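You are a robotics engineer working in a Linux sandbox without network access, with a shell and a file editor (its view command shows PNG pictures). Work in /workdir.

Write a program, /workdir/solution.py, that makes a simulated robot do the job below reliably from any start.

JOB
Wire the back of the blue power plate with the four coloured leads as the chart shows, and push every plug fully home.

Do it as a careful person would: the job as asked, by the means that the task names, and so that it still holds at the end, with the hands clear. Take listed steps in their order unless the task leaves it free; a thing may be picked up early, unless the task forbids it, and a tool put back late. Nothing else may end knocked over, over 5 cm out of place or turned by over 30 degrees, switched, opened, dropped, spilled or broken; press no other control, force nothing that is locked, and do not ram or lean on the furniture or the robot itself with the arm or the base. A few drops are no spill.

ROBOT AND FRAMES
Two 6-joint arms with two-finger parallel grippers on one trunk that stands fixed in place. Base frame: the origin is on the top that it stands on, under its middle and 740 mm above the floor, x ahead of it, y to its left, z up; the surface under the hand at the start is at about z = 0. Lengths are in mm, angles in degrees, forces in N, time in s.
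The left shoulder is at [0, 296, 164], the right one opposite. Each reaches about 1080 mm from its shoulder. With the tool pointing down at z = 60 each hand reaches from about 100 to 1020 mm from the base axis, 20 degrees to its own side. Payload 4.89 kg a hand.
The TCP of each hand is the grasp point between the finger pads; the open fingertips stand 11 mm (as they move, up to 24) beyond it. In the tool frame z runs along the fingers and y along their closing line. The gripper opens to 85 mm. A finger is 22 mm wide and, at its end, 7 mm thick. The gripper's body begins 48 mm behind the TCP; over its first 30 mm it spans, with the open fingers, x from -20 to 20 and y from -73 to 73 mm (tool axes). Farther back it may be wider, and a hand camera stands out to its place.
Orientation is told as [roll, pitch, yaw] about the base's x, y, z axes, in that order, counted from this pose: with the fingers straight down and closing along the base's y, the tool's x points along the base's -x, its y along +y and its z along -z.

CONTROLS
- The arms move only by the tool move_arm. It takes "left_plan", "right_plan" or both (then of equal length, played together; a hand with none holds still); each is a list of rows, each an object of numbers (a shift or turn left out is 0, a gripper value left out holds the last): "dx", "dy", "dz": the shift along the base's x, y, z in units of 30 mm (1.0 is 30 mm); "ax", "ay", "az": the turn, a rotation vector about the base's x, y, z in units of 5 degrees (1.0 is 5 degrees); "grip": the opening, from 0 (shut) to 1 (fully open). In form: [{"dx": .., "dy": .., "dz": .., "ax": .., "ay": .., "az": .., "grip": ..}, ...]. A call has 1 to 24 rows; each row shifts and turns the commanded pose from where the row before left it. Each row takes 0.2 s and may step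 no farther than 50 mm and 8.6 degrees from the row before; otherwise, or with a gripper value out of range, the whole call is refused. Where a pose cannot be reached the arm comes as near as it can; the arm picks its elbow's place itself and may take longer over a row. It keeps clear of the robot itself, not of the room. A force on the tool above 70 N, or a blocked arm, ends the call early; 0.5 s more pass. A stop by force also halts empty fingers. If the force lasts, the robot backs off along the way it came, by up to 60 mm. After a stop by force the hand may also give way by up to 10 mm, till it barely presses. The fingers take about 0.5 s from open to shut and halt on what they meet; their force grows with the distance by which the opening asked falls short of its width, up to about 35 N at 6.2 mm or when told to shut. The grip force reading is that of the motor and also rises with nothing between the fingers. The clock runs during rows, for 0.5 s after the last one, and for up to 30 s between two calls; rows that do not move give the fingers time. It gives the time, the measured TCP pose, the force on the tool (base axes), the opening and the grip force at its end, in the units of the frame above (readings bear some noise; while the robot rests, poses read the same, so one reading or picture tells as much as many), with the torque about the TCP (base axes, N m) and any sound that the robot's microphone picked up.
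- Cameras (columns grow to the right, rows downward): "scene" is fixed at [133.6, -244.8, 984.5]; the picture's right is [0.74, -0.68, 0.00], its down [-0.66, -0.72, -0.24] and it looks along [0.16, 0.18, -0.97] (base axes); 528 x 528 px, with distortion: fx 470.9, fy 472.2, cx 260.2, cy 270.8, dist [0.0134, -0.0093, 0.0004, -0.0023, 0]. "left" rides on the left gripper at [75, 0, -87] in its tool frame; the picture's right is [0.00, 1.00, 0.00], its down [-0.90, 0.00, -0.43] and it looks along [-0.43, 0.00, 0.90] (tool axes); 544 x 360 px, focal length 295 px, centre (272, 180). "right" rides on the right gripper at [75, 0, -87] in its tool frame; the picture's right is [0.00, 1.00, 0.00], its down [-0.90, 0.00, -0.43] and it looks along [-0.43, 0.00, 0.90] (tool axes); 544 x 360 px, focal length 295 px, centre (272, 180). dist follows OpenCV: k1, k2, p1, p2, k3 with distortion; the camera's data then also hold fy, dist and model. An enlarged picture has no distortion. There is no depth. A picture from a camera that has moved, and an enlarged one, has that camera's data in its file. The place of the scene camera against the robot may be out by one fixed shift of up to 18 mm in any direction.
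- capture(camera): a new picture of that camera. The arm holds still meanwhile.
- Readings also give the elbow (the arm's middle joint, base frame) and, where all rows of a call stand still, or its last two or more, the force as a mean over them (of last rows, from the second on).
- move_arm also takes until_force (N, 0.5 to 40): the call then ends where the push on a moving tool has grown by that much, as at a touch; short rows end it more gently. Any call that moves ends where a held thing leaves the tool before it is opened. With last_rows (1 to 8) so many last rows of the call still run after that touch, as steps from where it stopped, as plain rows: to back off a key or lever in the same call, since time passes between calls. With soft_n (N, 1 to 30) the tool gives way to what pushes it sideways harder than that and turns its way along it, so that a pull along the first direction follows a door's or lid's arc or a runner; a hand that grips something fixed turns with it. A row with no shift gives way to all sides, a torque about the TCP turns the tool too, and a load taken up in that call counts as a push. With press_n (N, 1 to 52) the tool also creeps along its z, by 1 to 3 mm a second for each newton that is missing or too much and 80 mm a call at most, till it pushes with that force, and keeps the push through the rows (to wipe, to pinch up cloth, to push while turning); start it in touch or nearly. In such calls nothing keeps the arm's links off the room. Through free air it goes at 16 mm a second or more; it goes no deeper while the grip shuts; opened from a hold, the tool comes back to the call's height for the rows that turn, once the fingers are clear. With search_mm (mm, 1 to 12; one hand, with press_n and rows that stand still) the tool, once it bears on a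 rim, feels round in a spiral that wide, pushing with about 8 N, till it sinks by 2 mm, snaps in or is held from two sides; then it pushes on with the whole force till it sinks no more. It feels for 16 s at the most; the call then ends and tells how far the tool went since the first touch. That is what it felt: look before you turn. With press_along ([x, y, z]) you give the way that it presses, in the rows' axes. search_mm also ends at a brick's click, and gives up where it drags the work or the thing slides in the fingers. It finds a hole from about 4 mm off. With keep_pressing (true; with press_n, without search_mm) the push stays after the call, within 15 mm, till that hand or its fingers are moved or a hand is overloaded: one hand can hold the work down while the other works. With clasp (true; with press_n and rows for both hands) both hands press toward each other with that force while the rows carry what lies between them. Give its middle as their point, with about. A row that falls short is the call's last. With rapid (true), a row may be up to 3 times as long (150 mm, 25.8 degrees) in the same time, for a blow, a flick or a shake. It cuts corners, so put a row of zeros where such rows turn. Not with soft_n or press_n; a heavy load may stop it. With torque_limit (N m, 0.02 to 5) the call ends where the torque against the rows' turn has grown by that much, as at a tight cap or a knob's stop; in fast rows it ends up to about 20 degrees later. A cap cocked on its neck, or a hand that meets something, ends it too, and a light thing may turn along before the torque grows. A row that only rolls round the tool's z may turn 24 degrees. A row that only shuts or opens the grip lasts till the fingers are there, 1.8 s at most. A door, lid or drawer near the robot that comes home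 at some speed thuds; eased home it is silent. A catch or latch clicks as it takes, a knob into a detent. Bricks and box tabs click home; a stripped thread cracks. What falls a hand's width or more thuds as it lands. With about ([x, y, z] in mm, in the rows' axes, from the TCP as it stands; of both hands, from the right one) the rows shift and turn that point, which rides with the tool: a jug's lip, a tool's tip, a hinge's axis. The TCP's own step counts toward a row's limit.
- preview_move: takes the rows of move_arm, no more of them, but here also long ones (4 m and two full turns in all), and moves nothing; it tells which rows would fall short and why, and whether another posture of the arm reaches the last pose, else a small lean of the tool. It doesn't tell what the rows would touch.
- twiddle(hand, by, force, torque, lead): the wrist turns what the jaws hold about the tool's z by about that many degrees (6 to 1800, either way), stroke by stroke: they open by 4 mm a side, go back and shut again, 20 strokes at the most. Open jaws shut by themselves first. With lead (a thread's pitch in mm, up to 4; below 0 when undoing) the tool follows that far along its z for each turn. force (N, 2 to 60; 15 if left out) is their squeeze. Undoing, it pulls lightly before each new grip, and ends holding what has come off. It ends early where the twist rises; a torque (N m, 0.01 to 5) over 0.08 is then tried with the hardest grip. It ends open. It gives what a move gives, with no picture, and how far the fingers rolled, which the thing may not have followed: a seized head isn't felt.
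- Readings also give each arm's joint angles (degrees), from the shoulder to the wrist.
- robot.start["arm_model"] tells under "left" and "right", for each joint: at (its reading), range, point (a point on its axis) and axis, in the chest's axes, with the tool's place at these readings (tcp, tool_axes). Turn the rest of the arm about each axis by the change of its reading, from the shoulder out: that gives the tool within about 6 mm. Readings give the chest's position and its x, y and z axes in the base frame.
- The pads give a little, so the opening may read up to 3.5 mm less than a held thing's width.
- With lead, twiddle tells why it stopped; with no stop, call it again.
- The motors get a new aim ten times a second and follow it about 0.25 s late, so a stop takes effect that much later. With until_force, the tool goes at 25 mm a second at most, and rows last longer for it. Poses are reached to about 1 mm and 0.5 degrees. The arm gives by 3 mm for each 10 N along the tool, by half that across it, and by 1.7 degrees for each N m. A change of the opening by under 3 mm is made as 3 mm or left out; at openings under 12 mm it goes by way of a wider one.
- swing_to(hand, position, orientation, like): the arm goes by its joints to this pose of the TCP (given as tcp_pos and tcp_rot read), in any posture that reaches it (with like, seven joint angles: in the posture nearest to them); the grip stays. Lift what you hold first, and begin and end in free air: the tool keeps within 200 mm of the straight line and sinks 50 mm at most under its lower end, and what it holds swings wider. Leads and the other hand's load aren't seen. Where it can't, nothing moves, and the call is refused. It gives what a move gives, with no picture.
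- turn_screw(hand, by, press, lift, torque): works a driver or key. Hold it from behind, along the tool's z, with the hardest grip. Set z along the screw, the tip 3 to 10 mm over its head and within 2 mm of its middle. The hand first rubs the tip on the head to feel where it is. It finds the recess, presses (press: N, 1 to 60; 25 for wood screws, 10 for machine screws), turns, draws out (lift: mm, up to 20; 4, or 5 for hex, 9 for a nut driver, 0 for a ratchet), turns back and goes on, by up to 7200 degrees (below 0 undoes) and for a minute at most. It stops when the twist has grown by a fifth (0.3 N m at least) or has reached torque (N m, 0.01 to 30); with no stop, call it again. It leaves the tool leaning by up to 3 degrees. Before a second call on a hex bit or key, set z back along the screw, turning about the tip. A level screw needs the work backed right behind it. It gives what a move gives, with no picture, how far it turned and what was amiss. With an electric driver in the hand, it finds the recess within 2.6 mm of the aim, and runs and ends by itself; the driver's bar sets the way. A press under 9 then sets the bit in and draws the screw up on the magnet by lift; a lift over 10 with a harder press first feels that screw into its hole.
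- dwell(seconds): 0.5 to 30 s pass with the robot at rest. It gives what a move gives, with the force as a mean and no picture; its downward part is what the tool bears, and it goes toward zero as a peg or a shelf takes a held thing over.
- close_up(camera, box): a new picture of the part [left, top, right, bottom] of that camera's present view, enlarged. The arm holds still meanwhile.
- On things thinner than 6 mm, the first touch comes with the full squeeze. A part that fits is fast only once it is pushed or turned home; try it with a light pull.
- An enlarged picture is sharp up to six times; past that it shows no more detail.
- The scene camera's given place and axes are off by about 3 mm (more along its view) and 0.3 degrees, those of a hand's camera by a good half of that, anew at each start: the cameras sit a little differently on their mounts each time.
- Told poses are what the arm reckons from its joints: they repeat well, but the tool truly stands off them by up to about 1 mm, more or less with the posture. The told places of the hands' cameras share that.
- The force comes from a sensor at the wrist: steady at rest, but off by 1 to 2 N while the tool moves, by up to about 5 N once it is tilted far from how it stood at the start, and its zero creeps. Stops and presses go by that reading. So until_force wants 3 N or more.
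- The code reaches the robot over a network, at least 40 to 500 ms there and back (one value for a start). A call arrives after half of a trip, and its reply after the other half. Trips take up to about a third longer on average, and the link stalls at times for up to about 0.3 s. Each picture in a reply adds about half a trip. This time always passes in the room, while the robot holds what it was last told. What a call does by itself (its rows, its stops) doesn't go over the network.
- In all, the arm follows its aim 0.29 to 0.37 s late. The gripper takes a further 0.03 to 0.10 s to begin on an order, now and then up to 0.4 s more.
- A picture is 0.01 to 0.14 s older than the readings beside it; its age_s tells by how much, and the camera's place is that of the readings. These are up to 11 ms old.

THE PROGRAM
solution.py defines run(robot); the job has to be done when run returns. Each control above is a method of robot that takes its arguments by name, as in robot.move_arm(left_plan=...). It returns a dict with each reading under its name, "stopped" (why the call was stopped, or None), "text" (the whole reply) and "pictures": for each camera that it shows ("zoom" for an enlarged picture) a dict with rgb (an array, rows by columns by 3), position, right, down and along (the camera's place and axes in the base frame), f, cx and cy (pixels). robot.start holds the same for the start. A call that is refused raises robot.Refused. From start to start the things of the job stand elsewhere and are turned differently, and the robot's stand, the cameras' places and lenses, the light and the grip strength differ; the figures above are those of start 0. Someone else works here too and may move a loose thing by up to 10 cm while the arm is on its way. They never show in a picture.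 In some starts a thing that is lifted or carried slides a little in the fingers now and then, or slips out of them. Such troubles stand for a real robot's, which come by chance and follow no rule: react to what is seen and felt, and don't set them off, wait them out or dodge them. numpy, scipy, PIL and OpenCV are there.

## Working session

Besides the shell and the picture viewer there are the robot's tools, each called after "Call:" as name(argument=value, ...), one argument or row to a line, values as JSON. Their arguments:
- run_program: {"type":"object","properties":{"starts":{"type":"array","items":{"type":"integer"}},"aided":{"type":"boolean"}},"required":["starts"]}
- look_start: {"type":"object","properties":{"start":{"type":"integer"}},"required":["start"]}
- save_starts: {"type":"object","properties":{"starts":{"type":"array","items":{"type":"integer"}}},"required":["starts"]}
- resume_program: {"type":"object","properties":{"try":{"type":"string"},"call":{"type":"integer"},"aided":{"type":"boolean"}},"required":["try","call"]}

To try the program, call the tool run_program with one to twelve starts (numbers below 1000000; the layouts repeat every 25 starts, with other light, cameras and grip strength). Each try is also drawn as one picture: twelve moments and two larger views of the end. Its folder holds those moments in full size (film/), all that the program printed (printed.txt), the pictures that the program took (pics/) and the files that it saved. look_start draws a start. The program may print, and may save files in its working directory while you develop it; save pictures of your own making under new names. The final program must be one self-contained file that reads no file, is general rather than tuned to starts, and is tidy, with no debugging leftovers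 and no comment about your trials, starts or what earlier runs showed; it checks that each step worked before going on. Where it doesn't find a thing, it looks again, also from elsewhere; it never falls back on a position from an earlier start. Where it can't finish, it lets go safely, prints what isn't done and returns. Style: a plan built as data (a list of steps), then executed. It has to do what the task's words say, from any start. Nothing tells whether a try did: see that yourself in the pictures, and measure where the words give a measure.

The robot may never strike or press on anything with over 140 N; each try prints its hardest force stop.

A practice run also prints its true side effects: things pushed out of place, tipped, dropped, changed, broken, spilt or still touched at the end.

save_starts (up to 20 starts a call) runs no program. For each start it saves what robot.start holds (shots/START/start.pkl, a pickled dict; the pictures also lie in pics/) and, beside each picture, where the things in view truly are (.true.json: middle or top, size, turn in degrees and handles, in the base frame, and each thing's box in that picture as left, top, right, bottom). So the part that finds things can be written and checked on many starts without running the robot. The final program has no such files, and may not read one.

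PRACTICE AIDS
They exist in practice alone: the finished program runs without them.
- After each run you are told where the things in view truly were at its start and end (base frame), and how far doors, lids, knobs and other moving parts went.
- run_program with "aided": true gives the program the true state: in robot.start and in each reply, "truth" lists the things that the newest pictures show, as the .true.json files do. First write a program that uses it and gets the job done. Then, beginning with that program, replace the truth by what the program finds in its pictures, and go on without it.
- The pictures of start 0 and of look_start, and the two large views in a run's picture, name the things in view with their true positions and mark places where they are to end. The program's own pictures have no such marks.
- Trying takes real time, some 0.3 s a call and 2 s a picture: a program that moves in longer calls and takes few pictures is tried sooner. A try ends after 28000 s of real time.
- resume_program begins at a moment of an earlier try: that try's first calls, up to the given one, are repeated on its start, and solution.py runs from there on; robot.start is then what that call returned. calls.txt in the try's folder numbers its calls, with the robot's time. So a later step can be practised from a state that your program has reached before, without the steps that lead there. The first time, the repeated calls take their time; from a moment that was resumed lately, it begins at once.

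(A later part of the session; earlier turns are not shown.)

```bash
cd /workdir/dev; ls; wc -l m*.py; cat m1_geom.py m2_arm.py
```

```text
build.py
dev_trace.py
e.py
lg.py
lg.sh
load.py
m1_geom.py
m2_arm.py
m3_view.py
m4_plug.py
m5_hand.py
m6_plate.py
m7_survey.py
m80_rig.py
m81_plan.py
m90_job.py
old
q.py
show.py
sp.py
sub.py
t1.py
t2.py
t3.py
t4.py
t5.py
t6.py
t7.py
t8.py
t_kin.py
t_plate0.py
t_plate1.py
t_plug.py
t_plug2.py
tools.py
x1.py
   153 m1_geom.py
    61 m2_arm.py
   112 m3_view.py
   182 m4_plug.py
   338 m5_hand.py
    85 m6_plate.py
   210 m7_survey.py
    93 m80_rig.py
   142 m81_plan.py
   570 m90_job.py
  1946 total
import contextlib
import functools
import heapq
import itertools
from collections import namedtuple

import cv2
import numpy as np
from scipy import ndimage
from scipy.optimize import least_squares
from scipy.sparse.csgraph import connected_components
from scipy.spatial import cKDTree
from scipy.spatial.distance import cdist
from scipy.spatial.transform import Rotation

# ---------------------------------------------------------------- geometry
# A pose is a 4x4 matrix; lengths are in mm, angles in degrees.

UP = np.array([0.0, 0.0, 1.0])
TOOL_DOWN = np.diag([-1.0, 1.0, -1.0])
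HANDS = ("left", "right")


def unit(v):
    v = np.asarray(v, float)
    return v / np.maximum(np.linalg.norm(v, axis=-1, keepdims=True), 1e-12)


def heading(angle):
    return np.array([np.cos(np.radians(angle)), np.sin(np.radians(angle)), 0.0])


def turn(rotvec):
    return Rotation.from_rotvec(np.radians(np.asarray(rotvec, float))).as_matrix()


def turn_between(start, end):
    """The rotation vector (base axes) that takes one pose's axes to the other's."""
    return np.degrees(Rotation.from_matrix(end[:3, :3] @ start[:3, :3].T).as_rotvec())


def pose(position=(0, 0, 0), axes=np.eye(3)):
    matrix = np.eye(4)
    matrix[:3, :3], matrix[:3, 3] = axes, position
    return matrix


def axes_from(z, towards_x):
    z = unit(z)
    x = unit(towards_x - z * (z @ towards_x))
    return np.column_stack([x, np.cross(z, x), z])


def inverse(matrix):
    return pose(-matrix[:3, :3].T @ matrix[:3, 3], matrix[:3, :3].T)


def apply(matrix, points):
    return np.asarray(points, float) @ matrix[:3, :3].T + matrix[:3, 3]


def shifted(matrix, shift):
    return pose(matrix[:3, 3] + shift, matrix[:3, :3])


def distance(a, b):
    return float(np.linalg.norm(np.subtract(a, b)))


def blend(start, end, part):
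    return pose(start[:3, 3] + part * (end[:3, 3] - start[:3, 3]),
                turn(part * turn_between(start, end)) @ start[:3, :3])


def wrap(angle):
    return (angle + 180.0) % 360.0 - 180.0


def ramp(value, low, high):
    return np.clip((value - low) / (high - low), 0.0, 1.0)


def angle_between(a, b):
    return float(np.degrees(np.arccos(np.clip(unit(a) @ unit(b), -1, 1))))


def bearing(v):
    return float(np.degrees(np.arctan2(v[1], v[0])))


def turn_onto(a, b):
    """The shortest rotation that takes one direction to another."""
    return turn(unit(np.cross(a, b) + 1e-9) * angle_between(a, b))


def turned_about(matrix, point, rotation):
    return pose(point - rotation @ point, rotation) @ matrix


def raised(matrix, level):
    return shifted(matrix, UP * max(0, level - matrix[2, 3]))


def upright(tcp):
    """The tool pose with the fingers turned straight down."""
    return turned_about(tcp, tcp[:3, 3], turn_onto(tcp[:3, 2], -UP))


def lattice(xs, ys, zs):
    return np.stack(np.meshgrid(xs, ys, zs, indexing="ij"), axis=-1).astype(float)


def box_corners(low, high):
    return lattice(*zip(low, high)).reshape(-1, 3)


def box_skin(low, high, spacing):
    points = lattice(*(np.linspace(a, b, 1 + int(np.ceil(abs(b - a) / spacing))) for a, b in zip(low, high)))
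    skin = np.ones(points.shape[:3], bool)
    skin[1:-1, 1:-1, 1:-1] = False
    return points[skin]


def gap_to_segment(points, start, end):
    along = np.clip((points - start) @ (end - start) / max(1e-6, (end - start) @ (end - start)), 0, 1)
    return np.linalg.norm(points - start - np.multiply.outer(along, end - start), axis=-1)


def subdivide(path, shift, angle):
    """The poses after the first one of a path, in steps of at most this shift and angle."""
    steps = []
    for start, end in zip(path, path[1:]):
        count = 1 + int(max(distance(start[:3, 3], end[:3, 3]) / shift, np.linalg.norm(turn_between(start, end)) / angle))
        steps += [blend(start, end, (k + 1) / count) for k in range(count)]
    return steps


def by_price(options, surcharge=lambda *_: 0, usual=0.0):
    """Options (tuples, the price first) with their surcharges added, the cheapest first and none that is infinite.

    A surcharge is only worked out when it is needed, and none is expected to be under the usual one.
    """
    ready = []
    for k, (price, *details) in enumerate(sorted(options, key=lambda option: option[0]) + [(np.inf,)]):
        while ready and ready[0][0] <= price + usual and ready[0][0] < np.inf:
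            total, _, chosen = heapq.heappop(ready)
            yield total, *chosen
        if price < np.inf:
            heapq.heappush(ready, (price + surcharge(*details), k, details))


BALL = unit(box_skin((-1, -1, -1), (1, 1, 1), 1))


# ---------------------------------------------------------------- arm kinematics

class Arm:
    """One arm in its elbow-up posture, measured from the robot's own arm model."""

    def __init__(self, model, chest):
        point, axis = np.array(model["point"]) + chest, np.array(model["axis"])
        self.base = point[0]
        self.side = float(np.sign(axis[0][2]))
        across = axis[1] * self.side
        self.upper = np.linalg.norm(np.cross(point[3] - point[1], across))
        self.fore = np.linalg.norm(np.cross(point[4] - point[3], across))
        self.offset = float((point[5] - point[0]) @ across)
        self.wrist = abs(float((point[6] - point[5]) @ axis[5]))
        self.tool = abs(float((np.array(model["tcp"]) + chest - point[5]) @ axis[6]))
        self.limits = np.delete(np.array(model["range"]), 2, axis=0)

    def joints(self, tcp):
        """The six joint angles for a tool pose, or None where it is out of reach."""
        x, z = tcp[:3, 0], tcp[:3, 2]
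        centre = tcp[:3, 3] - self.tool * z - self.base
        radius = np.hypot(centre[0], centre[1])
        if radius < self.offset + 25:
            return None
        swing = np.arctan2(centre[1], centre[0]) - self.side * np.arcsin(self.offset / radius)
        out = np.array([np.cos(swing), np.sin(swing), 0.0])
        left = np.array([-out[1], out[0], 0.0])
        lean = float(z @ left)
        if abs(lean) > 0.97:
            return None
        link = (out * -z[2] + UP * (z @ out)) / np.sqrt(1 - lean ** 2)
        reach, rise = (centre - self.wrist * link) @ out, (centre - self.wrist * link)[2]
        bend = (reach ** 2 + rise ** 2 - self.upper ** 2 - self.fore ** 2) / (2 * self.upper * self.fore)
        if abs(bend) > 1:
            return None
        elbow = np.arccos(bend)
        shoulder = np.arctan2(reach, rise) - np.arctan2(self.fore * np.sin(elbow), self.upper + self.fore * bend)
        pitch = shoulder + elbow + np.arctan2(link[2], link @ out)
        roll = np.arctan2(x @ np.cross(z, link), -x @ link)
        return np.degrees([self.side * swing, shoulder, elbow, pitch,
                           np.pi / 2 - self.side * np.arcsin(lean), -self.side * roll])

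    def links(self, joints):
        """The tool pose and the corners of the arm's chain for these joint angles."""
        swing, shoulder, elbow, pitch, lean, roll = np.radians(joints)
        out = np.array([np.cos(self.side * swing), np.sin(self.side * swing), 0.0])
        left = np.array([-out[1], out[0], 0.0])
        inward = self.side * left
        upper = self.upper * (np.sin(shoulder) * out + np.cos(shoulder) * UP)
        fore = self.fore * (np.sin(shoulder + elbow) * out + np.cos(shoulder + elbow) * UP)
        slope = pitch - shoulder - elbow
        link = np.cos(slope) * out + np.sin(slope) * UP
        z = np.sin(lean) * (np.sin(slope) * out - np.cos(slope) * UP) + np.cos(lean) * inward
        x = -np.cos(roll) * link - self.side * np.sin(roll) * np.cross(z, link)
        wrist = self.base + upper + fore
        centre = wrist + self.offset * inward + self.wrist * link
        corners = np.array([self.base, self.base + self.offset * inward, self.base + upper + self.offset * inward,
                            self.base + upper, wrist, wrist + self.offset * inward, centre])
        return pose(centre + self.tool * z, np.column_stack([x, np.cross(z, x), z])), corners
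```

```bash
cd /workdir/dev; cat m5_hand.py
```

```text
# ---------------------------------------------------------------- hands

OPEN = 85.0


class Setback(Exception):
    """A step did not work out."""


def finger_reach(opening):
    """How far the fingertips stand beyond the TCP."""
    return 24.0 - 57.0 + np.sqrt(57.0 ** 2 - (opening / 2 - 5.6) ** 2)


def finger_boxes(opening):
    """Boxes around the finger on the tool's +y side, from the pad back to the palm."""
    tip, gap = finger_reach(opening), opening / 2
    return np.array([[(-11, gap, tip - 38), (11, gap + 7.3, tip)],
                     [(-8, gap + 6, tip - 40), (8, gap + 13.5, tip - 6)],
                     [(-14, gap - 2, tip - 50), (14, gap + 26, tip - 37)],
                     [(-15, gap - 2, tip - 64), (15, gap + 38, tip - 47)],
                     [(-19, min(gap, 12), -90), (19, 62, -39 if opening < 45 else -46)],
                     [(-19, min(gap, 12), -90), (19, 74, -52)]])


@functools.cache
def hand_boxes(opening):
    """Boxes around the whole hand in the tool frame, with room to spare that grows away from the fingertips."""
    finger = finger_boxes(opening) + np.multiply.outer((0.8, 1.2, 3, 3, 4, 4), [[-1], [1]])
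    behind = [[(-64, -23, -135), (-30, 23, -73)], [(-40, -40, -130), (40, 40, -75)],
              [(35, -29, -132), (80, 29, -79)], [(80, -29, -125), (114, 29, -68)]]
    return np.vstack([finger, np.sort(finger * [1, -1, 1], axis=1), behind])


@functools.cache
def hand_skin(opening):
    return np.vstack([box_skin(low, high, 8 if high[2] > -30 else 12) for low, high in hand_boxes(opening)])


def gap_to_hand(tcp, opening, points):
    """How close these points come to a hand at this pose."""
    local = apply(inverse(tcp), points).T
    return min(np.maximum(low[:, None] - local, local - high[:, None]).max(axis=0).min() for low, high in hand_boxes(round(opening)))


def cord_price(tcp, opening, cords):
    """A price for the cord points that lie against or between the fingers at this pose."""
    x, y, z = apply(inverse(tcp), cords).T
    back = finger_reach(opening) - z
    depth = np.min([back, np.interp(back, (37, 47, 95, 100), (11, 19, 20, 42)) - np.abs(x),
                    opening / 2 + np.interp(back, (0, 6, 36, 38, 75), (7, 13, 14, 27, 63)) - np.abs(y)], axis=0)
    return float(ramp(depth, -2.5, 3) @ np.interp(back, (10, 35), (0.4, 0.7)))


class Hand:
    """One arm with its gripper and camera. All hands share one dict of the latest readings."""

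    def __init__(self, robot, name, readings):
        self.robot, self.name, self.readings = robot, name, readings
        self.arm = Arm(readings["arm_model"][name], np.array(readings["chest position"]))
        self.offset = np.eye(4)         # takes the poses that this arm tells into the frame that both share
        self.trim = np.eye(4)           # how the camera truly sits on its mount
        self.cast = np.zeros(2)
        self.partner = None
        self.aim = self.tcp
        self.lens = readings["pictures"][name]
        self.mount = inverse(self.tcp) @ camera_of(self.lens)

    @property
    def tcp(self):
        axes = Rotation.from_euler("xyz", self.readings[self.name + "_tcp_rot"], degrees=True).as_matrix()
        return self.offset @ pose(self.readings[self.name + "_tcp_pos"], axes @ TOOL_DOWN)

    @property
    def joints(self):
        return np.delete(self.readings[self.name + "_joint angles"], 2)

    @property
    def opening(self):
        return self.readings[self.name + "_opening"]

    def rows(self, poses):
        return [dict(zip(("dx", "dy", "dz", "ax", "ay", "az"),
                         map(float, np.concatenate([(end[:3, 3] - start[:3, 3]) / 30, turn_between(start, end) / 5]))))
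                for start, end in zip([self.aim] + poses, poses)]

    def send(self, rows, **options):
        reply = self.robot.move_arm(**{self.name + "_plan": rows}, **options)
        self.readings.update(reply)
        trace_move(self, rows, options, reply)  #D
        return reply

    def follow(self, path, pace=1.0, opening=None, **options):
        """Move through the poses of a path. Returns whether the hand got to its end."""
        steps = subdivide([self.aim] + path, 47 * pace, 8.2 * pace) + [path[-1]]
        if pace > 1:
            options["rapid"] = True
        for first in range(0, len(steps), 24):
            poses = steps[first:first + 24]
            rows = self.rows(poses)
            if opening is not None:
                rows[0]["grip"] = opening / OPEN
            stopped = self.send(rows, **options)["stopped"]
            if stopped or distance(self.tcp[:3, 3], poses[-1][:3, 3]) > 6 * max(pace, 1):
                self.aim = self.tcp
                return False
            self.aim = poses[-1]
        return True

    def creep(self, target, force):
        """Move gently and exactly to a pose close by, unless the push on the tool grows by this force."""
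        for _ in range(2):
            if not self.follow([target @ inverse(self.tcp) @ self.aim], 0.2, until_force=force):
                return False
            if distance(apply(self.tcp, 30 * UP), apply(target, 30 * UP)) < 0.6:
                break
        return True

    def can_reach(self, path):
        """Ask the robot itself whether the arm can go along a path."""
        picks = np.unique(np.linspace(len(path) - 1, 0, 24).round().astype(int))
        try:
            reply = self.robot.preview_move(**{self.name + "_plan": self.rows([path[k] for k in picks])})
        except self.robot.Refused:
            return False
        if "every row is in reach" not in reply["text"]: note("PREVIEW", reply["text"])  #D
        return "every row is in reach" in reply["text"]

    def grip(self, opening):
        self.send([{"grip": opening / OPEN}])
        return self.opening

    def picture(self, point=None, width=None):
        """A view from the hand's camera, enlarged to so many mm around a point if one is given."""
        if point is None:
            shot = self.robot.capture(camera=self.name)["pictures"][self.name]
        else:
            whole = View(self.lens["rgb"], self.tcp @ self.mount @ self.trim, self.lens["f"], (self.lens["cx"], self.lens["cy"]))
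            size = np.array(whole.hidden.shape[::-1], float)
            half = size / 2 * np.clip(width * whole.scale(point) / size[1], 1 / 6, 1)
            middle = np.clip(whole.project(point), half, size - half)
            box = [float(edge) for edge in (*(middle - half), *(middle + half))]
            shot = self.robot.close_up(camera=self.name, box=box)["pictures"]["zoom"]
        camera = self.offset @ camera_of(shot) @ self.trim
        view = View(shot["rgb"], camera, shot["f"], (shot["cx"] - 0.5, shot["cy"] - 0.5), self.cast)
        for (low, high), side in itertools.product(finger_boxes(self.opening), (-1, 1)):
            view.paint(view.hidden, apply(self.tcp, box_corners(low - 0.7, high + 0.7) * [1, side, 1]))
        trace_view(self, view, shot)  #D
        return view


# ---------------------------------------------------------------- keeping clear

TALL, LOW = 275.0, 85.0         # heights allowed for standing sheets and for other things on the bench
CRUISE = 150.0                  # the least height at which a hand goes from place to place
SIDE_LIMIT = 670.0              # the arms stay to the right of this y
REST_JOINTS = {"left": (-22, 8, 70, 78, 90, -22), "right": (-80, 8, 70, 78, 90, -50)}
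TRUNK = np.array([(0, 0, 20, 52), (0, 0, 60, 52), (35, 0, 100, 38), (-60, 0, 100, 45)]
                 + [(14 - 0.21 * z, 0, z, 30) for z in range(120, 1000, 40)], float)


def arm_spheres(arm, joints):
    """Spheres (x, y, z, radius) around an arm: its shoulder, its long links, its wrist and its hand."""
    tcp, (base, shoulder, elbow, forearm, wrist, knuckle, centre) = arm.links(joints)
    inward, link = unit(shoulder - base), unit(centre - knuckle)

    def tube(start, end, radius, count):
        return np.column_stack([start + np.outer(np.arange(count) / (count - 1), end - start), np.full(count, radius)])

    hand = np.array([(0, 0, 5, 25), (0, 35, -55, 38), (0, -35, -55, 38), (-10, 0, -105, 48), (79, 0, -100, 30)], float)
    hand[:, :3] = apply(tcp, hand[:, :3])
    return (np.vstack([tube(base - 130 * UP, base + 10 * UP, 68, 4), tube(base + 50 * inward, shoulder + 10 * inward, 64, 3)]),
            np.vstack([tube(shoulder, elbow, 52, 10)[2:], tube(elbow + 10 * inward, forearm, 62, 4), tube(forearm, wrist, 42, 10)[:-2]]),
            np.vstack([tube(forearm, wrist, 42, 10)[-2:], tube(wrist - 15 * inward, knuckle, 43, 5),
                       tube(knuckle - 15 * link, centre, 43, 4), tube(centre - 15 * tcp[:3, 2], centre + 100 * tcp[:3, 2], 43, 4)]),
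            hand)


Stance = namedtuple("Stance", "tcp opening shoulder links wrist palm")


def stance(hand, tcp, opening):
    return Stance(tcp, opening, *arm_spheres(hand.arm, hand.arm.joints(tcp)))


def sphere_gap(these, those):
    return (cdist(these[:, :3], those[:, :3]) - these[:, 3:] - those[:, 3]).min()


class Room:
    """The heights of the things on the bench, and the ways around them for the hand at work."""

    CELL, CORNER = 2.0, np.array([-400.0, -1300.0])

    def __init__(self, hands):
        self.cells = lattice(self.CORNER[0] + self.CELL * np.arange(750), self.CORNER[1] + self.CELL * np.arange(1100), [0])[:, :, 0]
        self.ground = np.where(self.cells[..., 0] > 380, TALL, LOW)
        self.bench = self.ground
        self.rests = {hand: hand.arm.links(REST_JOINTS[hand.name])[0] for hand in hands}
        self.stances = {hand: stance(hand, self.rests[hand], OPEN) for hand in hands}

    @contextlib.contextmanager
    def standing(self, hand, tcp, opening):
        """Reckon with a hand at this pose, not at rest, while its partner moves."""
        before, self.stances[hand] = self.stances[hand], stance(hand, tcp, opening)
        try:
            yield
        finally:
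            self.stances[hand] = before

    def height(self, points, heights=None):
        index = np.rint((np.asarray(points)[..., :2] - self.CORNER) / self.CELL).astype(int)
        index = np.clip(index, 0, np.array(self.ground.shape) - 1)
        return (self.ground if heights is None else heights)[index[..., 0], index[..., 1]]

    def add_box(self, frame, low, high):
        corners = apply(frame, box_corners(low, high))
        outline = cv2.convexHull(np.rint(8 * (corners[:, 1::-1] - self.CORNER[::-1]) / self.CELL).astype(np.int32))
        inside = cv2.fillConvexPoly(np.zeros(self.ground.shape, np.uint8), outline, 1, shift=3) > 0
        self.ground[inside] = np.maximum(self.ground[inside], corners[:, 2].max())

    def set_bench(self, heights, boxes):
        """Set what stays where it is: a map of heights, and boxes on top of it."""
        self.bench = heights
        self.set_things(boxes)
        self.bench = self.ground

    def without_patch(self, point):
        """The map of what stays, less the small patch of it, if any, that covers this point."""
        patches = cv2.connectedComponents((self.bench > 0).astype(np.uint8))[1]
        patch = patches == self.height(point, patches)
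        return np.where(patch, 0, self.bench) if patch.sum() * self.CELL ** 2 < 7000 else self.bench

    def set_things(self, boxes):
        """Replace the loose things on the bench by these boxes."""
        self.ground = self.bench.copy()
        for box in boxes:
            self.add_box(*box)

    def margins(self, hand, joints, tcp, opening, berth):
        """By how much (mm or degrees) a posture keeps each of its limits. berth is the gap due to the other hand."""
        skin, limits, other = apply(tcp, hand_skin(round(opening))), hand.arm.limits, self.stances[hand.partner]
        yield min((joints - limits[:, 0]).min() - 6, (limits[:, 1] - joints).min() - 6,
                  joints[2] - 22, 155 - joints[2], 68 - abs(joints[4] - 90))
        yield max(-9.0, (skin[:, 2] - self.height(skin)).min())
        shoulder, links, wrist, palm = arm_spheres(hand.arm, joints)
        moving, whole = np.vstack([links, wrist]), np.vstack([links, wrist, palm])
        shell = (moving[:, None, :3] + (moving[:, None, 3:] + 20) * BALL).reshape(-1, 3)
        yield (shell[:, 2] - self.height(shell)).min()
        yield SIDE_LIMIT - max(shell[:, 1].max(), palm[:, 1].max() + 40)
        yield min(sphere_gap(palm, np.vstack([shoulder, links])), sphere_gap(wrist, np.vstack([shoulder, links[:8]]))) - 10
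        yield min(sphere_gap(palm, other.wrist), sphere_gap(wrist, np.vstack([other.wrist, other.palm]))) - 40
        yield gap_to_hand(other.tcp, other.opening, skin) - berth if sphere_gap(palm, other.palm) < 80 else 0
        yield min(sphere_gap(whole, TRUNK) - 25, sphere_gap(whole, np.vstack([other.shoulder, other.links])) - 60,
                  sphere_gap(links, np.vstack([other.wrist, other.palm])) - 60)

    def strain(self, hand, tcp, opening, berth=25):
        """A price for a pose that grows as the arm nears its limits; infinite if it cannot stand there clear of everything."""
        joints = hand.arm.joints(tcp)
        for margin in [-1] if joints is None else self.margins(hand, joints, tcp, opening, berth):
            if margin < 0:
                return np.inf
        return 2 * (ramp(joints[2], 138, 155) + ramp(joints[2], 45, 22) + ramp(abs(joints[4] - 90), 48, 68)
                    + ramp(abs(joints[5]), 145, 170) + ramp(abs(joints[3] - 90), 70, 130) + ramp(margin, 70, 0))

    def passable(self, hand, path, opening, berth=25):
        """Whether a path is clear. If it begins too close to something, it must not come any closer."""
        last = hand.arm.joints(path[0])
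        if last is None:
            return False
        least = [0 if margin >= 0 else margin - 0.5 for margin in self.margins(hand, last, path[0], opening, berth)]
        for step in subdivide(path, 22, 7):
            joints = hand.arm.joints(step)
            if joints is None or np.abs(joints - last).max() > 40:
                return False
            for k, margin in enumerate(self.margins(hand, joints, step, opening, berth)):
                if margin < least[k]:
                    return False
                least[k] = min(0, max(least[k], margin - 0.5))
            last = joints
        return True

    def body(self, hand, joints):
        """Spheres around the trunk and the arms, as far as they can block the view of a hand's camera."""
        return np.vstack([TRUNK, self.stances[hand.partner].arm, *arm_spheres(hand.arm, joints)[:2]])

    def in_sight(self, hand, joints, eye, point):
        spheres = self.body(hand, joints)
        line = point + np.outer(np.linspace(0.15, 1, 30), eye - point)
        return bool(np.all(gap_to_segment(spheres[:, :3], eye, point) > spheres[:, 3] + 18) and np.all(line[:, 2] > self.height(line)))

    def exits(self, hand, tcp, opening):
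        """Clear ways from a pose up to where the hand is over all cords."""
        for back, part, level in itertools.product((0, 70), (0, 1, 0.5), (CRUISE, 260, 380, 125)):
            out = tcp @ pose(-back * UP)
            high = raised(out, level)
            way = [tcp, out, raised(out, min(110, out[2, 3] + 50)), blend(high, upright(high), part)]
            if self.passable(hand, way, opening):
                yield way

    def swing(self, hand, start, end, opening):
        """The poses on a clear way over all cords with the joints turning evenly; empty if there is none."""
        path = joint_path(hand.arm, start, end)
        return path if path and min(tcp[2, 3] for tcp in path) > 120 and self.passable(hand, [start] + path, opening) else []

    def route(self, hand, start, end, opening):
        """A clear path between two poses, or None. If no direct one works, ways are grown from both ends till two meet."""
        exits = [self.exits(hand, tcp, opening) for tcp in (start, end)]
        trees, dice = ([], []), np.random.default_rng(0)
        for side in (0, 1) * 200:
            way = next(exits[side], None)
            if way is None and trees[side]:
                way = trees[side][dice.integers(len(trees[side]))]
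                tcp = hand.arm.links(hand.arm.joints(way[-1]) + dice.normal(0, (18, 10, 10, 20, 20, 30)))[0]
                leg = self.swing(hand, way[-1], shifted(tcp, 90 * UP), opening)
                way = way + leg if leg else None
            if way is not None:
                trees[side].append(way)
                for other in sorted(trees[1 - side], key=lambda other: distance(*map(hand.arm.joints, (way[-1], other[-1]))))[:2]:
                    leg = self.swing(hand, way[-1], other[-1], opening)
                    if leg:
                        return without_repeats((way + leg + other[::-1])[::-1 if side else 1])
        return None


def joint_path(arm, start, end):
    """Poses from one pose to another with the joints turning evenly; empty if one is out of reach."""
    first, last = arm.joints(start), arm.joints(end)
    if first is None or last is None:
        return []
    count = 1 + int(np.abs(last - first).max() / 14)
    return [arm.links(first + (last - first) * (k + 1) / count)[0] for k in range(count)]


def without_repeats(path):
    return [end for start, end in zip(path, path[1:]) if not np.allclose(start, end, atol=1e-3)] or path[-1:]
```

```bash
cd /workdir/dev; cat m3_view.py m4_plug.py m6_plate.py
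```

```text
# ---------------------------------------------------------------- pictures

WOOD_CHROMA = np.array([0.175, 0.29])       # log(R/G), log(G/B) of the bench in neutral light


def disk(radius):
    size = 2 * max(1, int(round(radius))) + 1
    return cv2.getStructuringElement(cv2.MORPH_ELLIPSE, (size, size))


def chroma_of(rgb):
    level = np.log(rgb.astype(np.float32) + 4)
    return np.dstack([level[..., 0] - level[..., 1], level[..., 1] - level[..., 2]])


class View:
    """A picture with the pose of its camera (axes: right, down, along) and its colour cast."""

    def __init__(self, rgb, camera, focal, centre, cast=(0.0, 0.0), hidden=None):
        self.rgb, self.camera, self.focal, self.cast = rgb, camera, focal, np.array(cast, np.float32)
        self.centre = np.array(centre, float)
        self.hidden = np.zeros(rgb.shape[:2], np.uint8) if hidden is None else hidden

    def project(self, points):
        local = (np.asarray(points, float) - self.camera[:3, 3]) @ self.camera[:3, :3]
        return self.centre + self.focal * local[..., :2] / np.maximum(local[..., 2:], 5.0)

    def rays(self, pixels):
        local = (np.asarray(pixels, float) - self.centre) / self.focal
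        return unit(local @ self.camera[:3, :2].T + self.camera[:3, 2])

    def on_level(self, pixels, height):
        rays = self.rays(pixels)
        return self.camera[:3, 3] + rays * (height - self.camera[2, 3]) / np.minimum(rays[..., 2:], -1e-3)

    def scale(self, point):
        """Pixels per mm at this point."""
        return self.focal / max(5.0, float((point - self.camera[:3, 3]) @ self.camera[:3, 2]))

    def sample(self, image, pixels, outside=0.0):
        grid = np.asarray(pixels, np.float32)
        values = cv2.remap(image.astype(np.float32, copy=False), grid.reshape(len(grid), -1, 2), None,
                           cv2.INTER_LINEAR, borderValue=(outside,) * 3)
        return values.reshape(grid.shape[:-1] + image.shape[2:])

    def shows(self, points):
        return self.sample(self.hidden, self.project(np.atleast_2d(points)), 1.0) < 0.5

    def paint(self, mask, points, value=1):
        """Fill the outline of a convex body."""
        outline = cv2.convexHull(np.round(self.project(points) * 8).astype(np.int32))
        return cv2.fillConvexPoly(mask, outline, value, shift=3)

    def hide(self, points):
        """Mark a convex body as blocking the view, if it is in front of the camera."""
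        if np.all((points - self.camera[:3, 3]) @ self.camera[:3, 2] > 5):
            self.paint(self.hidden, points)

    def flatten(self, image, frame, xs, ys, height, outside=0.0):
        """An image of this view as it lies on a level of a frame, indexed by x and y."""
        return self.sample(image, self.project(apply(frame, lattice(xs, ys, [height])[:, :, 0])), outside)

    def crop(self, point, radius, scale):
        """The part around a point, resampled to so many pixels per mm."""
        factor, size = scale / self.scale(point), int(2 * radius * scale)
        offset = size / 2 - factor * self.project(point)
        warp = np.array([[factor, 0, offset[0]], [0, factor, offset[1]]])
        rgb = cv2.GaussianBlur(self.rgb, (0, 0), max(0.6, 0.6 / factor))
        return View(cv2.warpAffine(rgb, warp, (size, size), borderMode=cv2.BORDER_REPLICATE), self.camera,
                    self.focal * factor, self.centre * factor + offset, self.cast,
                    cv2.warpAffine(self.hidden, warp, (size, size), flags=cv2.INTER_NEAREST, borderValue=1))

    def mask(self, colour):
        """How much each pixel looks like the named material, from 0 to 1."""
        warm, gold = np.moveaxis(chroma_of(self.rgb) - self.cast, 2, 0)
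        light = self.rgb.max(axis=2).astype(np.float32)
        if colour == "red":
            return ramp(warm, 0.5, 0.75) * ramp(warm - gold, 0.35, 0.55)
        if colour == "green":
            return ramp(warm, -0.1, -0.35) * ramp(gold, -0.05, 0.15)
        if colour == "yellow":
            return ramp(gold, 0.45, 0.7) * ramp(warm, 0.6, 0.45) * ramp(warm, -0.25, -0.1)
        if colour == "brass":
            return ramp(gold, 0.1, 0.25) * ramp(warm, 0.55, 0.35) * ramp(warm, -0.25, -0.1)
        if colour == "blue":
            return ramp(gold, -0.3, -0.5) * ramp(warm + gold, -0.6, -0.8)
        if colour == "white":
            return ramp(np.abs(warm + gold + 0.04), 0.36, 0.2) * ramp(np.abs(warm - gold), 0.4, 0.25) * ramp(light, 120, 160)
        small = cv2.resize(self.rgb.max(axis=2), None, fx=30 / len(light), fy=30 / len(light), interpolation=cv2.INTER_AREA)
        gloom = np.log((cv2.resize(cv2.medianBlur(small, 19), light.shape[::-1]) + np.float32(4)) / (light + 4))
        pallor = WOOD_CHROMA.sum() - warm - gold
        black = (ramp(np.maximum(gloom, 0) / 0.95 + pallor / 0.3, 0.8, 1.2) * ramp(light, 175, 135)
                 * ramp(pallor, 0.95, 0.75) * ramp(np.abs(warm - gold), 0.45, 0.3))
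        if colour == "wood":
            return ramp(np.abs(warm - 0.19), 0.16, 0.1) * ramp(np.abs(gold - 0.3), 0.19, 0.13) * (1 - black)
        return black


def triangulate(views, pixels, near):
    """The point closest to the rays through these pixels, drawn weakly toward a guess."""
    matrix, vector = 1e-3 * np.eye(3), 1e-3 * np.asarray(near, float)
    for view, pixel in zip(views, pixels):
        ray = view.rays(pixel)
        across = np.eye(3) - np.outer(ray, ray)
        matrix, vector = matrix + across, vector + across @ view.camera[:3, 3]
    return np.linalg.solve(matrix, vector)


def camera_of(shot):
    axes = Rotation.from_matrix(np.column_stack([shot["right"], shot["down"], shot["along"]])).as_matrix()
    return pose(shot["position"], axes)

# ---------------------------------------------------------------- plugs
# A plug's frame sits in the middle of its body: x runs out along the pin, y out along the boot.

BODY = np.array([9.0, 7.0, 6.0])            # half sizes
PIN_TIP = np.array([19.0, 0.0, 0.0])
BOOT_X, BOOT_RADIUS = -1.0, 3.0


def plug_parts():
    ring = np.array([heading(a)[:2] for a in range(0, 360, 20)])
    rounding = 1.3 * unit([[1, 0, 0], [0, 1, 0], [0, 0, 1], [1, 1, 0], [1, 0, 1], [0, 1, 1], [1, 1, 1]])

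    def sleeve(radius, stations):
        return np.array([[BOOT_X + radius * c, y, radius * s] for y in stations for c, s in ring])

    return {"body": np.vstack([sign * (BODY - 1.3 + rounding) for sign in box_corners((-1, -1, -1), (1, 1, 1))]),
            "boot": sleeve(BOOT_RADIUS, (7.0, 12.0)),
            "pin": np.array([[x, r * c, r * s] for x, r in ((9, 2.0), (17.6, 2.0), (19, 1.0)) for c, s in ring]),
            "cord": sleeve(2.2, (12.0, 15.0))}


PARTS = plug_parts()
FLAT_TURNS = [turn(a * UP) @ turn([flip, 0, 0]) for a in range(0, 360, 15) for flip in (0, 180)]
ANY_TURNS = [turn(a * UP) @ turn([0, dip, 0]) @ turn([roll, 0, 0]) for a in range(0, 360, 24)
             for dip, step in ((0, 30), (30, 36), (-30, 36), (60, 60), (-60, 60), (90, 360), (-90, 360))
             for roll in range(0, 360, step)]


class Plug:
    """A plug as it was seen: its pose, and which share of each part's outline showed in the pictures."""

    def __init__(self, colour, frame, shown):
        self.colour, self.frame, self.shown = colour, frame, shown
        self.position = frame[:3, 3]
        self.lowest = apply(frame, np.vstack([PARTS["body"], PARTS["pin"]]))[:, 2].min()
        self.score = (0.45 * shown["body"] + 0.2 * shown["boot"] + 0.2 * shown["pin"] + 0.15 * shown["colour"]
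                      - 0.2 * ramp(self.lowest, -3, -12))


class Patch:
    """The part of a picture around a plug, prepared for matching the plug's outline."""

    SCALE = 5.0

    def __init__(self, view, colour, point, strictness=0.85):
        self.strictness = strictness        # how much an edge must have the plug's colour on its inner side alone
        self.view, self.coarse = view.crop(point, 36, self.SCALE), view.crop(point, 36, 1.25)
        self.mask = self.view.mask(colour)
        self.coarse_mask = np.where(self.coarse.hidden, 0.5, self.coarse.mask(colour)).astype(np.float32)
        self.tone = np.log(self.view.rgb.astype(np.float32) + 25)
        self.hidden = self.view.hidden.astype(np.float32)

    def blob(self):
        """The pixel in the middle of the nearest area of this colour that is thicker than a cord."""
        solid = ((self.mask > 0.5) & (self.view.hidden == 0)).astype(np.uint8)
        thick = cv2.morphologyEx(solid, cv2.MORPH_CLOSE, disk(2.4 * self.SCALE))
        thick = cv2.morphologyEx(thick, cv2.MORPH_OPEN, disk(4.6 * self.SCALE))
        middles = cv2.connectedComponentsWithStats(thick)[3][1:]
        return min(middles, key=lambda middle: distance(middle, len(solid) / 2), default=None)

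    def overlap(self, frame):
        shape = np.zeros(self.coarse_mask.shape, np.uint8)
        self.coarse.paint(shape, apply(frame, np.vstack([PARTS["boot"], PARTS["cord"]])), 2)
        self.coarse.paint(shape, apply(frame, PARTS["body"]))
        return float((shape * (self.coarse_mask - 0.5)).sum())

    def outline(self, frame):
        """Points on the visible outline with their outward normals in the picture and their part's name."""
        hulls = {}
        for name, points in PARTS.items():
            points = apply(frame, points)
            pixels = self.view.project(points)
            order = cv2.convexHull(pixels.astype(np.float32), returnPoints=False)[:, 0]
            edges = np.roll(pixels[order], -1, axis=0) - pixels[order]
            hulls[name] = points[order], pixels[order], edges, unit(edges[:, ::-1] * [1, -1])
        found = []
        for name in ("body", "boot", "pin"):
            corners, _, edges, normals = hulls[name]
            run = np.concatenate([[0], np.cumsum(np.linalg.norm(edges, axis=1))])
            along = np.interp(np.arange(2, run[-1], self.SCALE), run, np.arange(len(run)))
            edge, part = along.astype(int), (along % 1)[:, None]
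            points = corners[edge] * (1 - part) + corners[(edge + 1) % len(corners)] * part
            pixels = self.view.project(points)
            free = self.view.sample(self.hidden, pixels + 2 * normals[edge], 1.0) < 0.1
            for other, (_, their_pixels, _, their_normals) in hulls.items():
                if other != name:
                    free &= (pixels @ their_normals.T - (their_pixels * their_normals).sum(axis=1)).max(axis=1) > 1.5
            found.append((points[free], normals[edge][free], np.full(free.sum(), name, "U4")))
        return [np.concatenate(column) for column in zip(*found)]

    def edges(self, frame, span):
        """For each outline point, how far along its normal the best edge lies (pixels) and how clear it is."""
        points, normals, names = self.outline(frame)
        if not len(points):
            return points, normals, names, np.zeros(0), np.zeros(0)
        half = max(2, int(round(span * self.SCALE)))
        steps = np.arange(-half - 4, half + 5)
        pixels = self.view.project(points)[:, None] + steps[None, :, None] * normals[:, None]
        aside = 1.5 * normals[:, None, ::-1] * [1, -1]
        tone = (self.view.sample(self.tone, pixels + aside) + self.view.sample(self.tone, pixels - aside)) / 2
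        mask = self.view.sample(self.mask, pixels)
        step = np.linalg.norm(tone[:, 4:-2] - tone[:, 2:-4], axis=2)
        sided = (1 - self.strictness * (1 - mask[:, :-6])) * (1 - 0.6 * self.strictness * mask[:, 6:])
        sided[names == "pin"] = 1.0
        step[self.view.sample(self.hidden, pixels, 1.0)[:, 3:-3] > 0.1] = 0.0
        strength = np.sqrt(step) * sided
        weighed = strength * np.exp(-0.5 * (steps[3:-3] / (1.2 * half)) ** 2)
        best, rows = 1 + weighed[:, 1:-1].argmax(axis=1), np.arange(len(points))
        before, peak, after = (strength[rows, best + k] for k in (-1, 0, 1))
        offset = steps[3:-3][best] + np.clip(0.5 * (after - before) / np.maximum(2 * peak - before - after, 1e-3), -0.5, 0.5)
        return points, normals, names, offset, ramp(step[rows, best], 0.04, 0.2) * sided[rows, best]


def refine_plug(patches, colour, frame, spans, stiffness=(0.03, 3.0)):
    """Gauss-Newton fit of the outline to the edges, held weakly (per mm, per radian) to where it began.

    Each picture may also slide a little, since the cameras' places are not known exactly.
    """
    start, slides = frame, np.zeros((len(patches), 3))
    hold = np.concatenate([np.repeat(stiffness, 3), np.full(slides.size, 4.0 if len(patches) > 1 else 400.0)])
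    damping = np.concatenate([np.repeat([0.3, 20.0], 3), np.zeros(slides.size)])
    for span in spans:
        matrix = np.diag(hold + span * damping)
        vector = hold * np.concatenate([start[:3, 3] - frame[:3, 3], np.radians(turn_between(frame, start)), -slides.ravel()])
        for k, patch in enumerate(patches):
            points, normals, _, offset, clear = patch.edges(shifted(frame, slides[k]), span)
            camera = patch.view.camera
            local = (points - camera[:3, 3]) @ camera[:3, :3]
            push = np.column_stack([normals, -(normals * local[:, :2]).sum(axis=1) / local[:, 2]]) @ camera[:3, :3].T
            slope = np.zeros((len(points), len(hold)))
            slope[:, :3] = slope[:, 6 + 3 * k:9 + 3 * k] = push
            slope[:, 3:6] = np.cross(points - frame[:3, 3], push)
            error = offset / patch.SCALE
            weight = clear / (1 + (error / (0.1 + 0.3 * span)) ** 2)
            matrix, vector = matrix + slope.T @ (slope * weight[:, None]), vector + slope.T @ (weight * error)
        change = np.linalg.solve(matrix, vector)
        frame = pose(frame[:3, 3] + change[:3], turn(np.degrees(change[3:6])) @ frame[:3, :3])
        slides = slides + change[6:].reshape(-1, 3)
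    return judge_plug(patches, colour, frame, slides)


def judge_plug(patches, colour, frame, slides):
    edges = [patch.edges(shifted(frame, slide), 0.4) for patch, slide in zip(patches, slides)]
    names, clear = (np.concatenate([e[k] for e in edges]) for k in (2, 4))
    shown = {}
    for name, usual in (("body", 20), ("boot", 9), ("pin", 19)):
        count = (names == name).sum()
        missing = max(0, usual * len(patches) - count)
        shown[name] = (clear[names == name].sum() + 0.25 * missing) / (count + missing)
    inner = apply(frame, np.vstack([box_corners(-BODY * k, BODY * k) for k in (0.35, 0.75)]))
    seen = np.concatenate([p.view.sample(p.mask, p.view.project(inner))[p.view.shows(inner)] for p in patches])
    shown["colour"] = seen.sum() / (len(seen) + 0.5)
    return Plug(colour, frame, shown)


def track_plug(views, colour, frame, stiffness=(0.03, 3.0)):
    """The plug's pose, where it is known to within a few mm."""
    patches = [Patch(view, colour, frame[:3, 3], 0.3) for view in views]
    fits = [refine_plug(patches, colour, frame, spans + (1.2, 0.8, 0.5, 0.5), stiffness) for spans in ((), (4, 3, 2))]
    return fits[1] if fits[1].score > fits[0].score + 0.05 else fits[0]


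def fit_plug(views, colour, near):
    """The pose of the plug near a point, whichever way it is turned; None if nothing is there."""
    patches = [Patch(view, colour, near) for view in views]
    blobs = [(patch, patch.blob()) for patch in patches]
    patches, pixels = [p for p, blob in blobs if blob is not None], [blob for _, blob in blobs if blob is not None]
    if not patches:
        return None
    middle = triangulate([p.view for p in patches], pixels, patches[0].view.on_level(pixels[0], near[2]))
    starts = []
    for turns, most in ((FLAT_TURNS, 4), (ANY_TURNS, 16)):
        frames = [pose(middle, axes) for axes in turns]
        for frame in sorted(frames, key=lambda frame: -sum(patch.overlap(frame) for patch in patches)):
            if len(starts) < most and all(np.trace(frame[:3, :3].T @ other[:3, :3]) < 2.6 for other in starts):
                starts.append(frame)
    rough = [refine_plug(patches, colour, frame, (3, 2, 1.5, 1, 0.7)) for frame in starts]
    rough.sort(key=lambda plug: -plug.score)
    twins = [plug.frame for plug in rough[:4]] + [rough[0].frame @ pose(axes=turn([0, a, 0])) for a in range(45, 360, 45)]
    return max((refine_plug(patches, colour, frame, (2, 1.5, 1.2, 0.8, 0.5, 0.5)) for frame in twins), key=lambda plug: plug.score)



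# ---------------------------------------------------------------- the plate
# The plate's frame lies on the bench under its middle, with x running from the inlet to the socket.

SOCKET_TOP = 50.0
TERMINALS = {name: np.array([x, y, SOCKET_TOP]) for name, (x, y) in {
    "inlet L": (-88, 32), "inlet E": (-88, 0), "inlet N": (-88, -32), "switch IN": (-12, 18), "switch OUT": (-12, -18),
    "socket E": (72, 18), "socket L": (56, -16), "socket N": (88, -16)}.items()}
HOLES = np.array(list(TERMINALS.values()))
PLATE_BOXES = [((-135, -62, 0), (135, 62, 8)), ((-135, -40, 0), (135, 40, 26)), ((-120, -52, 0), (120, 52, 30)),
               ((-135, -22, 0), (135, 22, 33)), ((-110, -45, 0), (-74, 45, 50)), ((-29, -38, 0), (5, 38, 50)),
               ((39, -37, 0), (105, 37, 50))]


def brass_match(view, frame, radius, step, square):
    """How well each place around a frame's origin matches a terminal's brass collar, and the places' x and y."""
    axis, near = (step * np.arange(-round(r / step), round(r / step) + 1) for r in (radius + 8, 8))
    x, y = np.abs(np.meshgrid(near, near))
    collar = ramp(np.maximum(x, y) if square else np.hypot(x, y) - 0.7, 6.5, 5.5) * ramp(np.hypot(x, y), 2.3, 3.3)
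    gold = np.clip(chroma_of(view.rgb)[..., 1], -0.2, 0.9)
    match = cv2.matchTemplate(view.flatten(gold, frame, axis, axis, 0), collar.astype(np.float32), cv2.TM_CCOEFF_NORMED)
    return match, axis[len(near) // 2:-(len(near) // 2)]


def blue_middle(view):
    """The middle of the largest deep blue patch on the bench, or None."""
    xs, ys = np.arange(50, 750, 4.0), np.arange(-1000, 700, 4.0)
    blue = view.flatten(view.mask("blue") * (1 - view.hidden), np.eye(4), xs, ys, 30)
    share = cv2.GaussianBlur(blue, (0, 0), 18)
    i, j = np.unravel_index(share.argmax(), share.shape)
    return np.array([xs[i], ys[j], SOCKET_TOP]) if share[i, j] > 0.02 else None


def find_plate(view):
    """The plate's frame from the pattern of its terminals, or None."""
    middle = blue_middle(view)
    if middle is None:
        return None
    match, axis = brass_match(view, pose(middle), 180, 1.0, False)
    peaks = np.argwhere((match > 0.5) & (match == ndimage.maximum_filter(match, 15)))
    peaks = middle[:2] + axis[peaks[np.argsort(-match[tuple(peaks.T)])[:24]]]
    best, plate = 4.0, None
    for (a, b), (c, d) in itertools.product(itertools.permutations(peaks[:12], 2), itertools.combinations(HOLES[:, :2], 2)):
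        if distance(c, d) > 60 and abs(distance(a, b) - distance(c, d)) < 4:
            axes = turn(UP * (bearing(b - a) - bearing(d - c)))
            frame = pose([*((a + b) / 2 - axes[:2, :2] @ (c + d) / 2), 0], axes)
            hits = ramp(cdist(apply(frame, HOLES)[:, :2], peaks).min(axis=1), 6, 1).sum()
            if hits > best:
                best, plate = hits, frame
    return plate


def terminal_pixel(view, plate, hole, radius=7):
    """Where a bare terminal shows in a view, or None if it is covered or out of sight."""
    frame = plate @ pose(hole)
    if not view.shows(apply(frame, box_corners((-8, -8, 0), (8, 8, 0)))).all():
        return None
    match, axis = brass_match(view, frame, radius, 0.25, True)
    if match.max() < 0.8:
        return None
    i, j = ndimage.center_of_mass(np.maximum(0, match - match.max() + 0.04))
    return view.project(apply(frame, [axis[0] + 0.25 * i, axis[0] + 0.25 * j, 0]))


def calibrate(views, plate):
    """The plate's frame and how the camera truly sits on its mount, from the terminals seen from several sides."""
    seen = [(k, hole, terminal_pixel(view, plate, hole, 15)) for k, view in enumerate(views) for hole in HOLES]
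    seen = [sighting for sighting in seen if sighting[2] is not None]
    if len(seen) < 8:
        raise Setback("too few terminals show")
    spread = np.concatenate([[2.5] * 3, [0.25] * 3, [30, 30, 0.7, 0.1, 0.1, 10], [0.35] * (3 * len(views))])

    def unpack(x):
        return pose(x[:3], turn(x[3:6])), plate @ pose(x[6:9], turn(x[9:12])), x[12:].reshape(-1, 3)

    def errors(x):
        trim, frame, slides = unpack(x)
        back = [view.camera @ inverse(trim) @ inverse(view.camera) @ frame for view in views]
        misses = np.array([views[k].project(apply(back[k], hole) + slides[k]) - pixel for k, hole, pixel in seen]) / 0.25
        return np.concatenate([(misses / (1 + misses ** 2 / 9) ** 0.25).ravel(), x / spread])

    result = least_squares(errors, np.zeros(len(spread)), x_scale=spread)
    note("calibration", len(seen), result.x, "rms", 0.25 * np.std(result.fun[:2 * len(seen)]))  #D
    return unpack(result.x)[:2]
```

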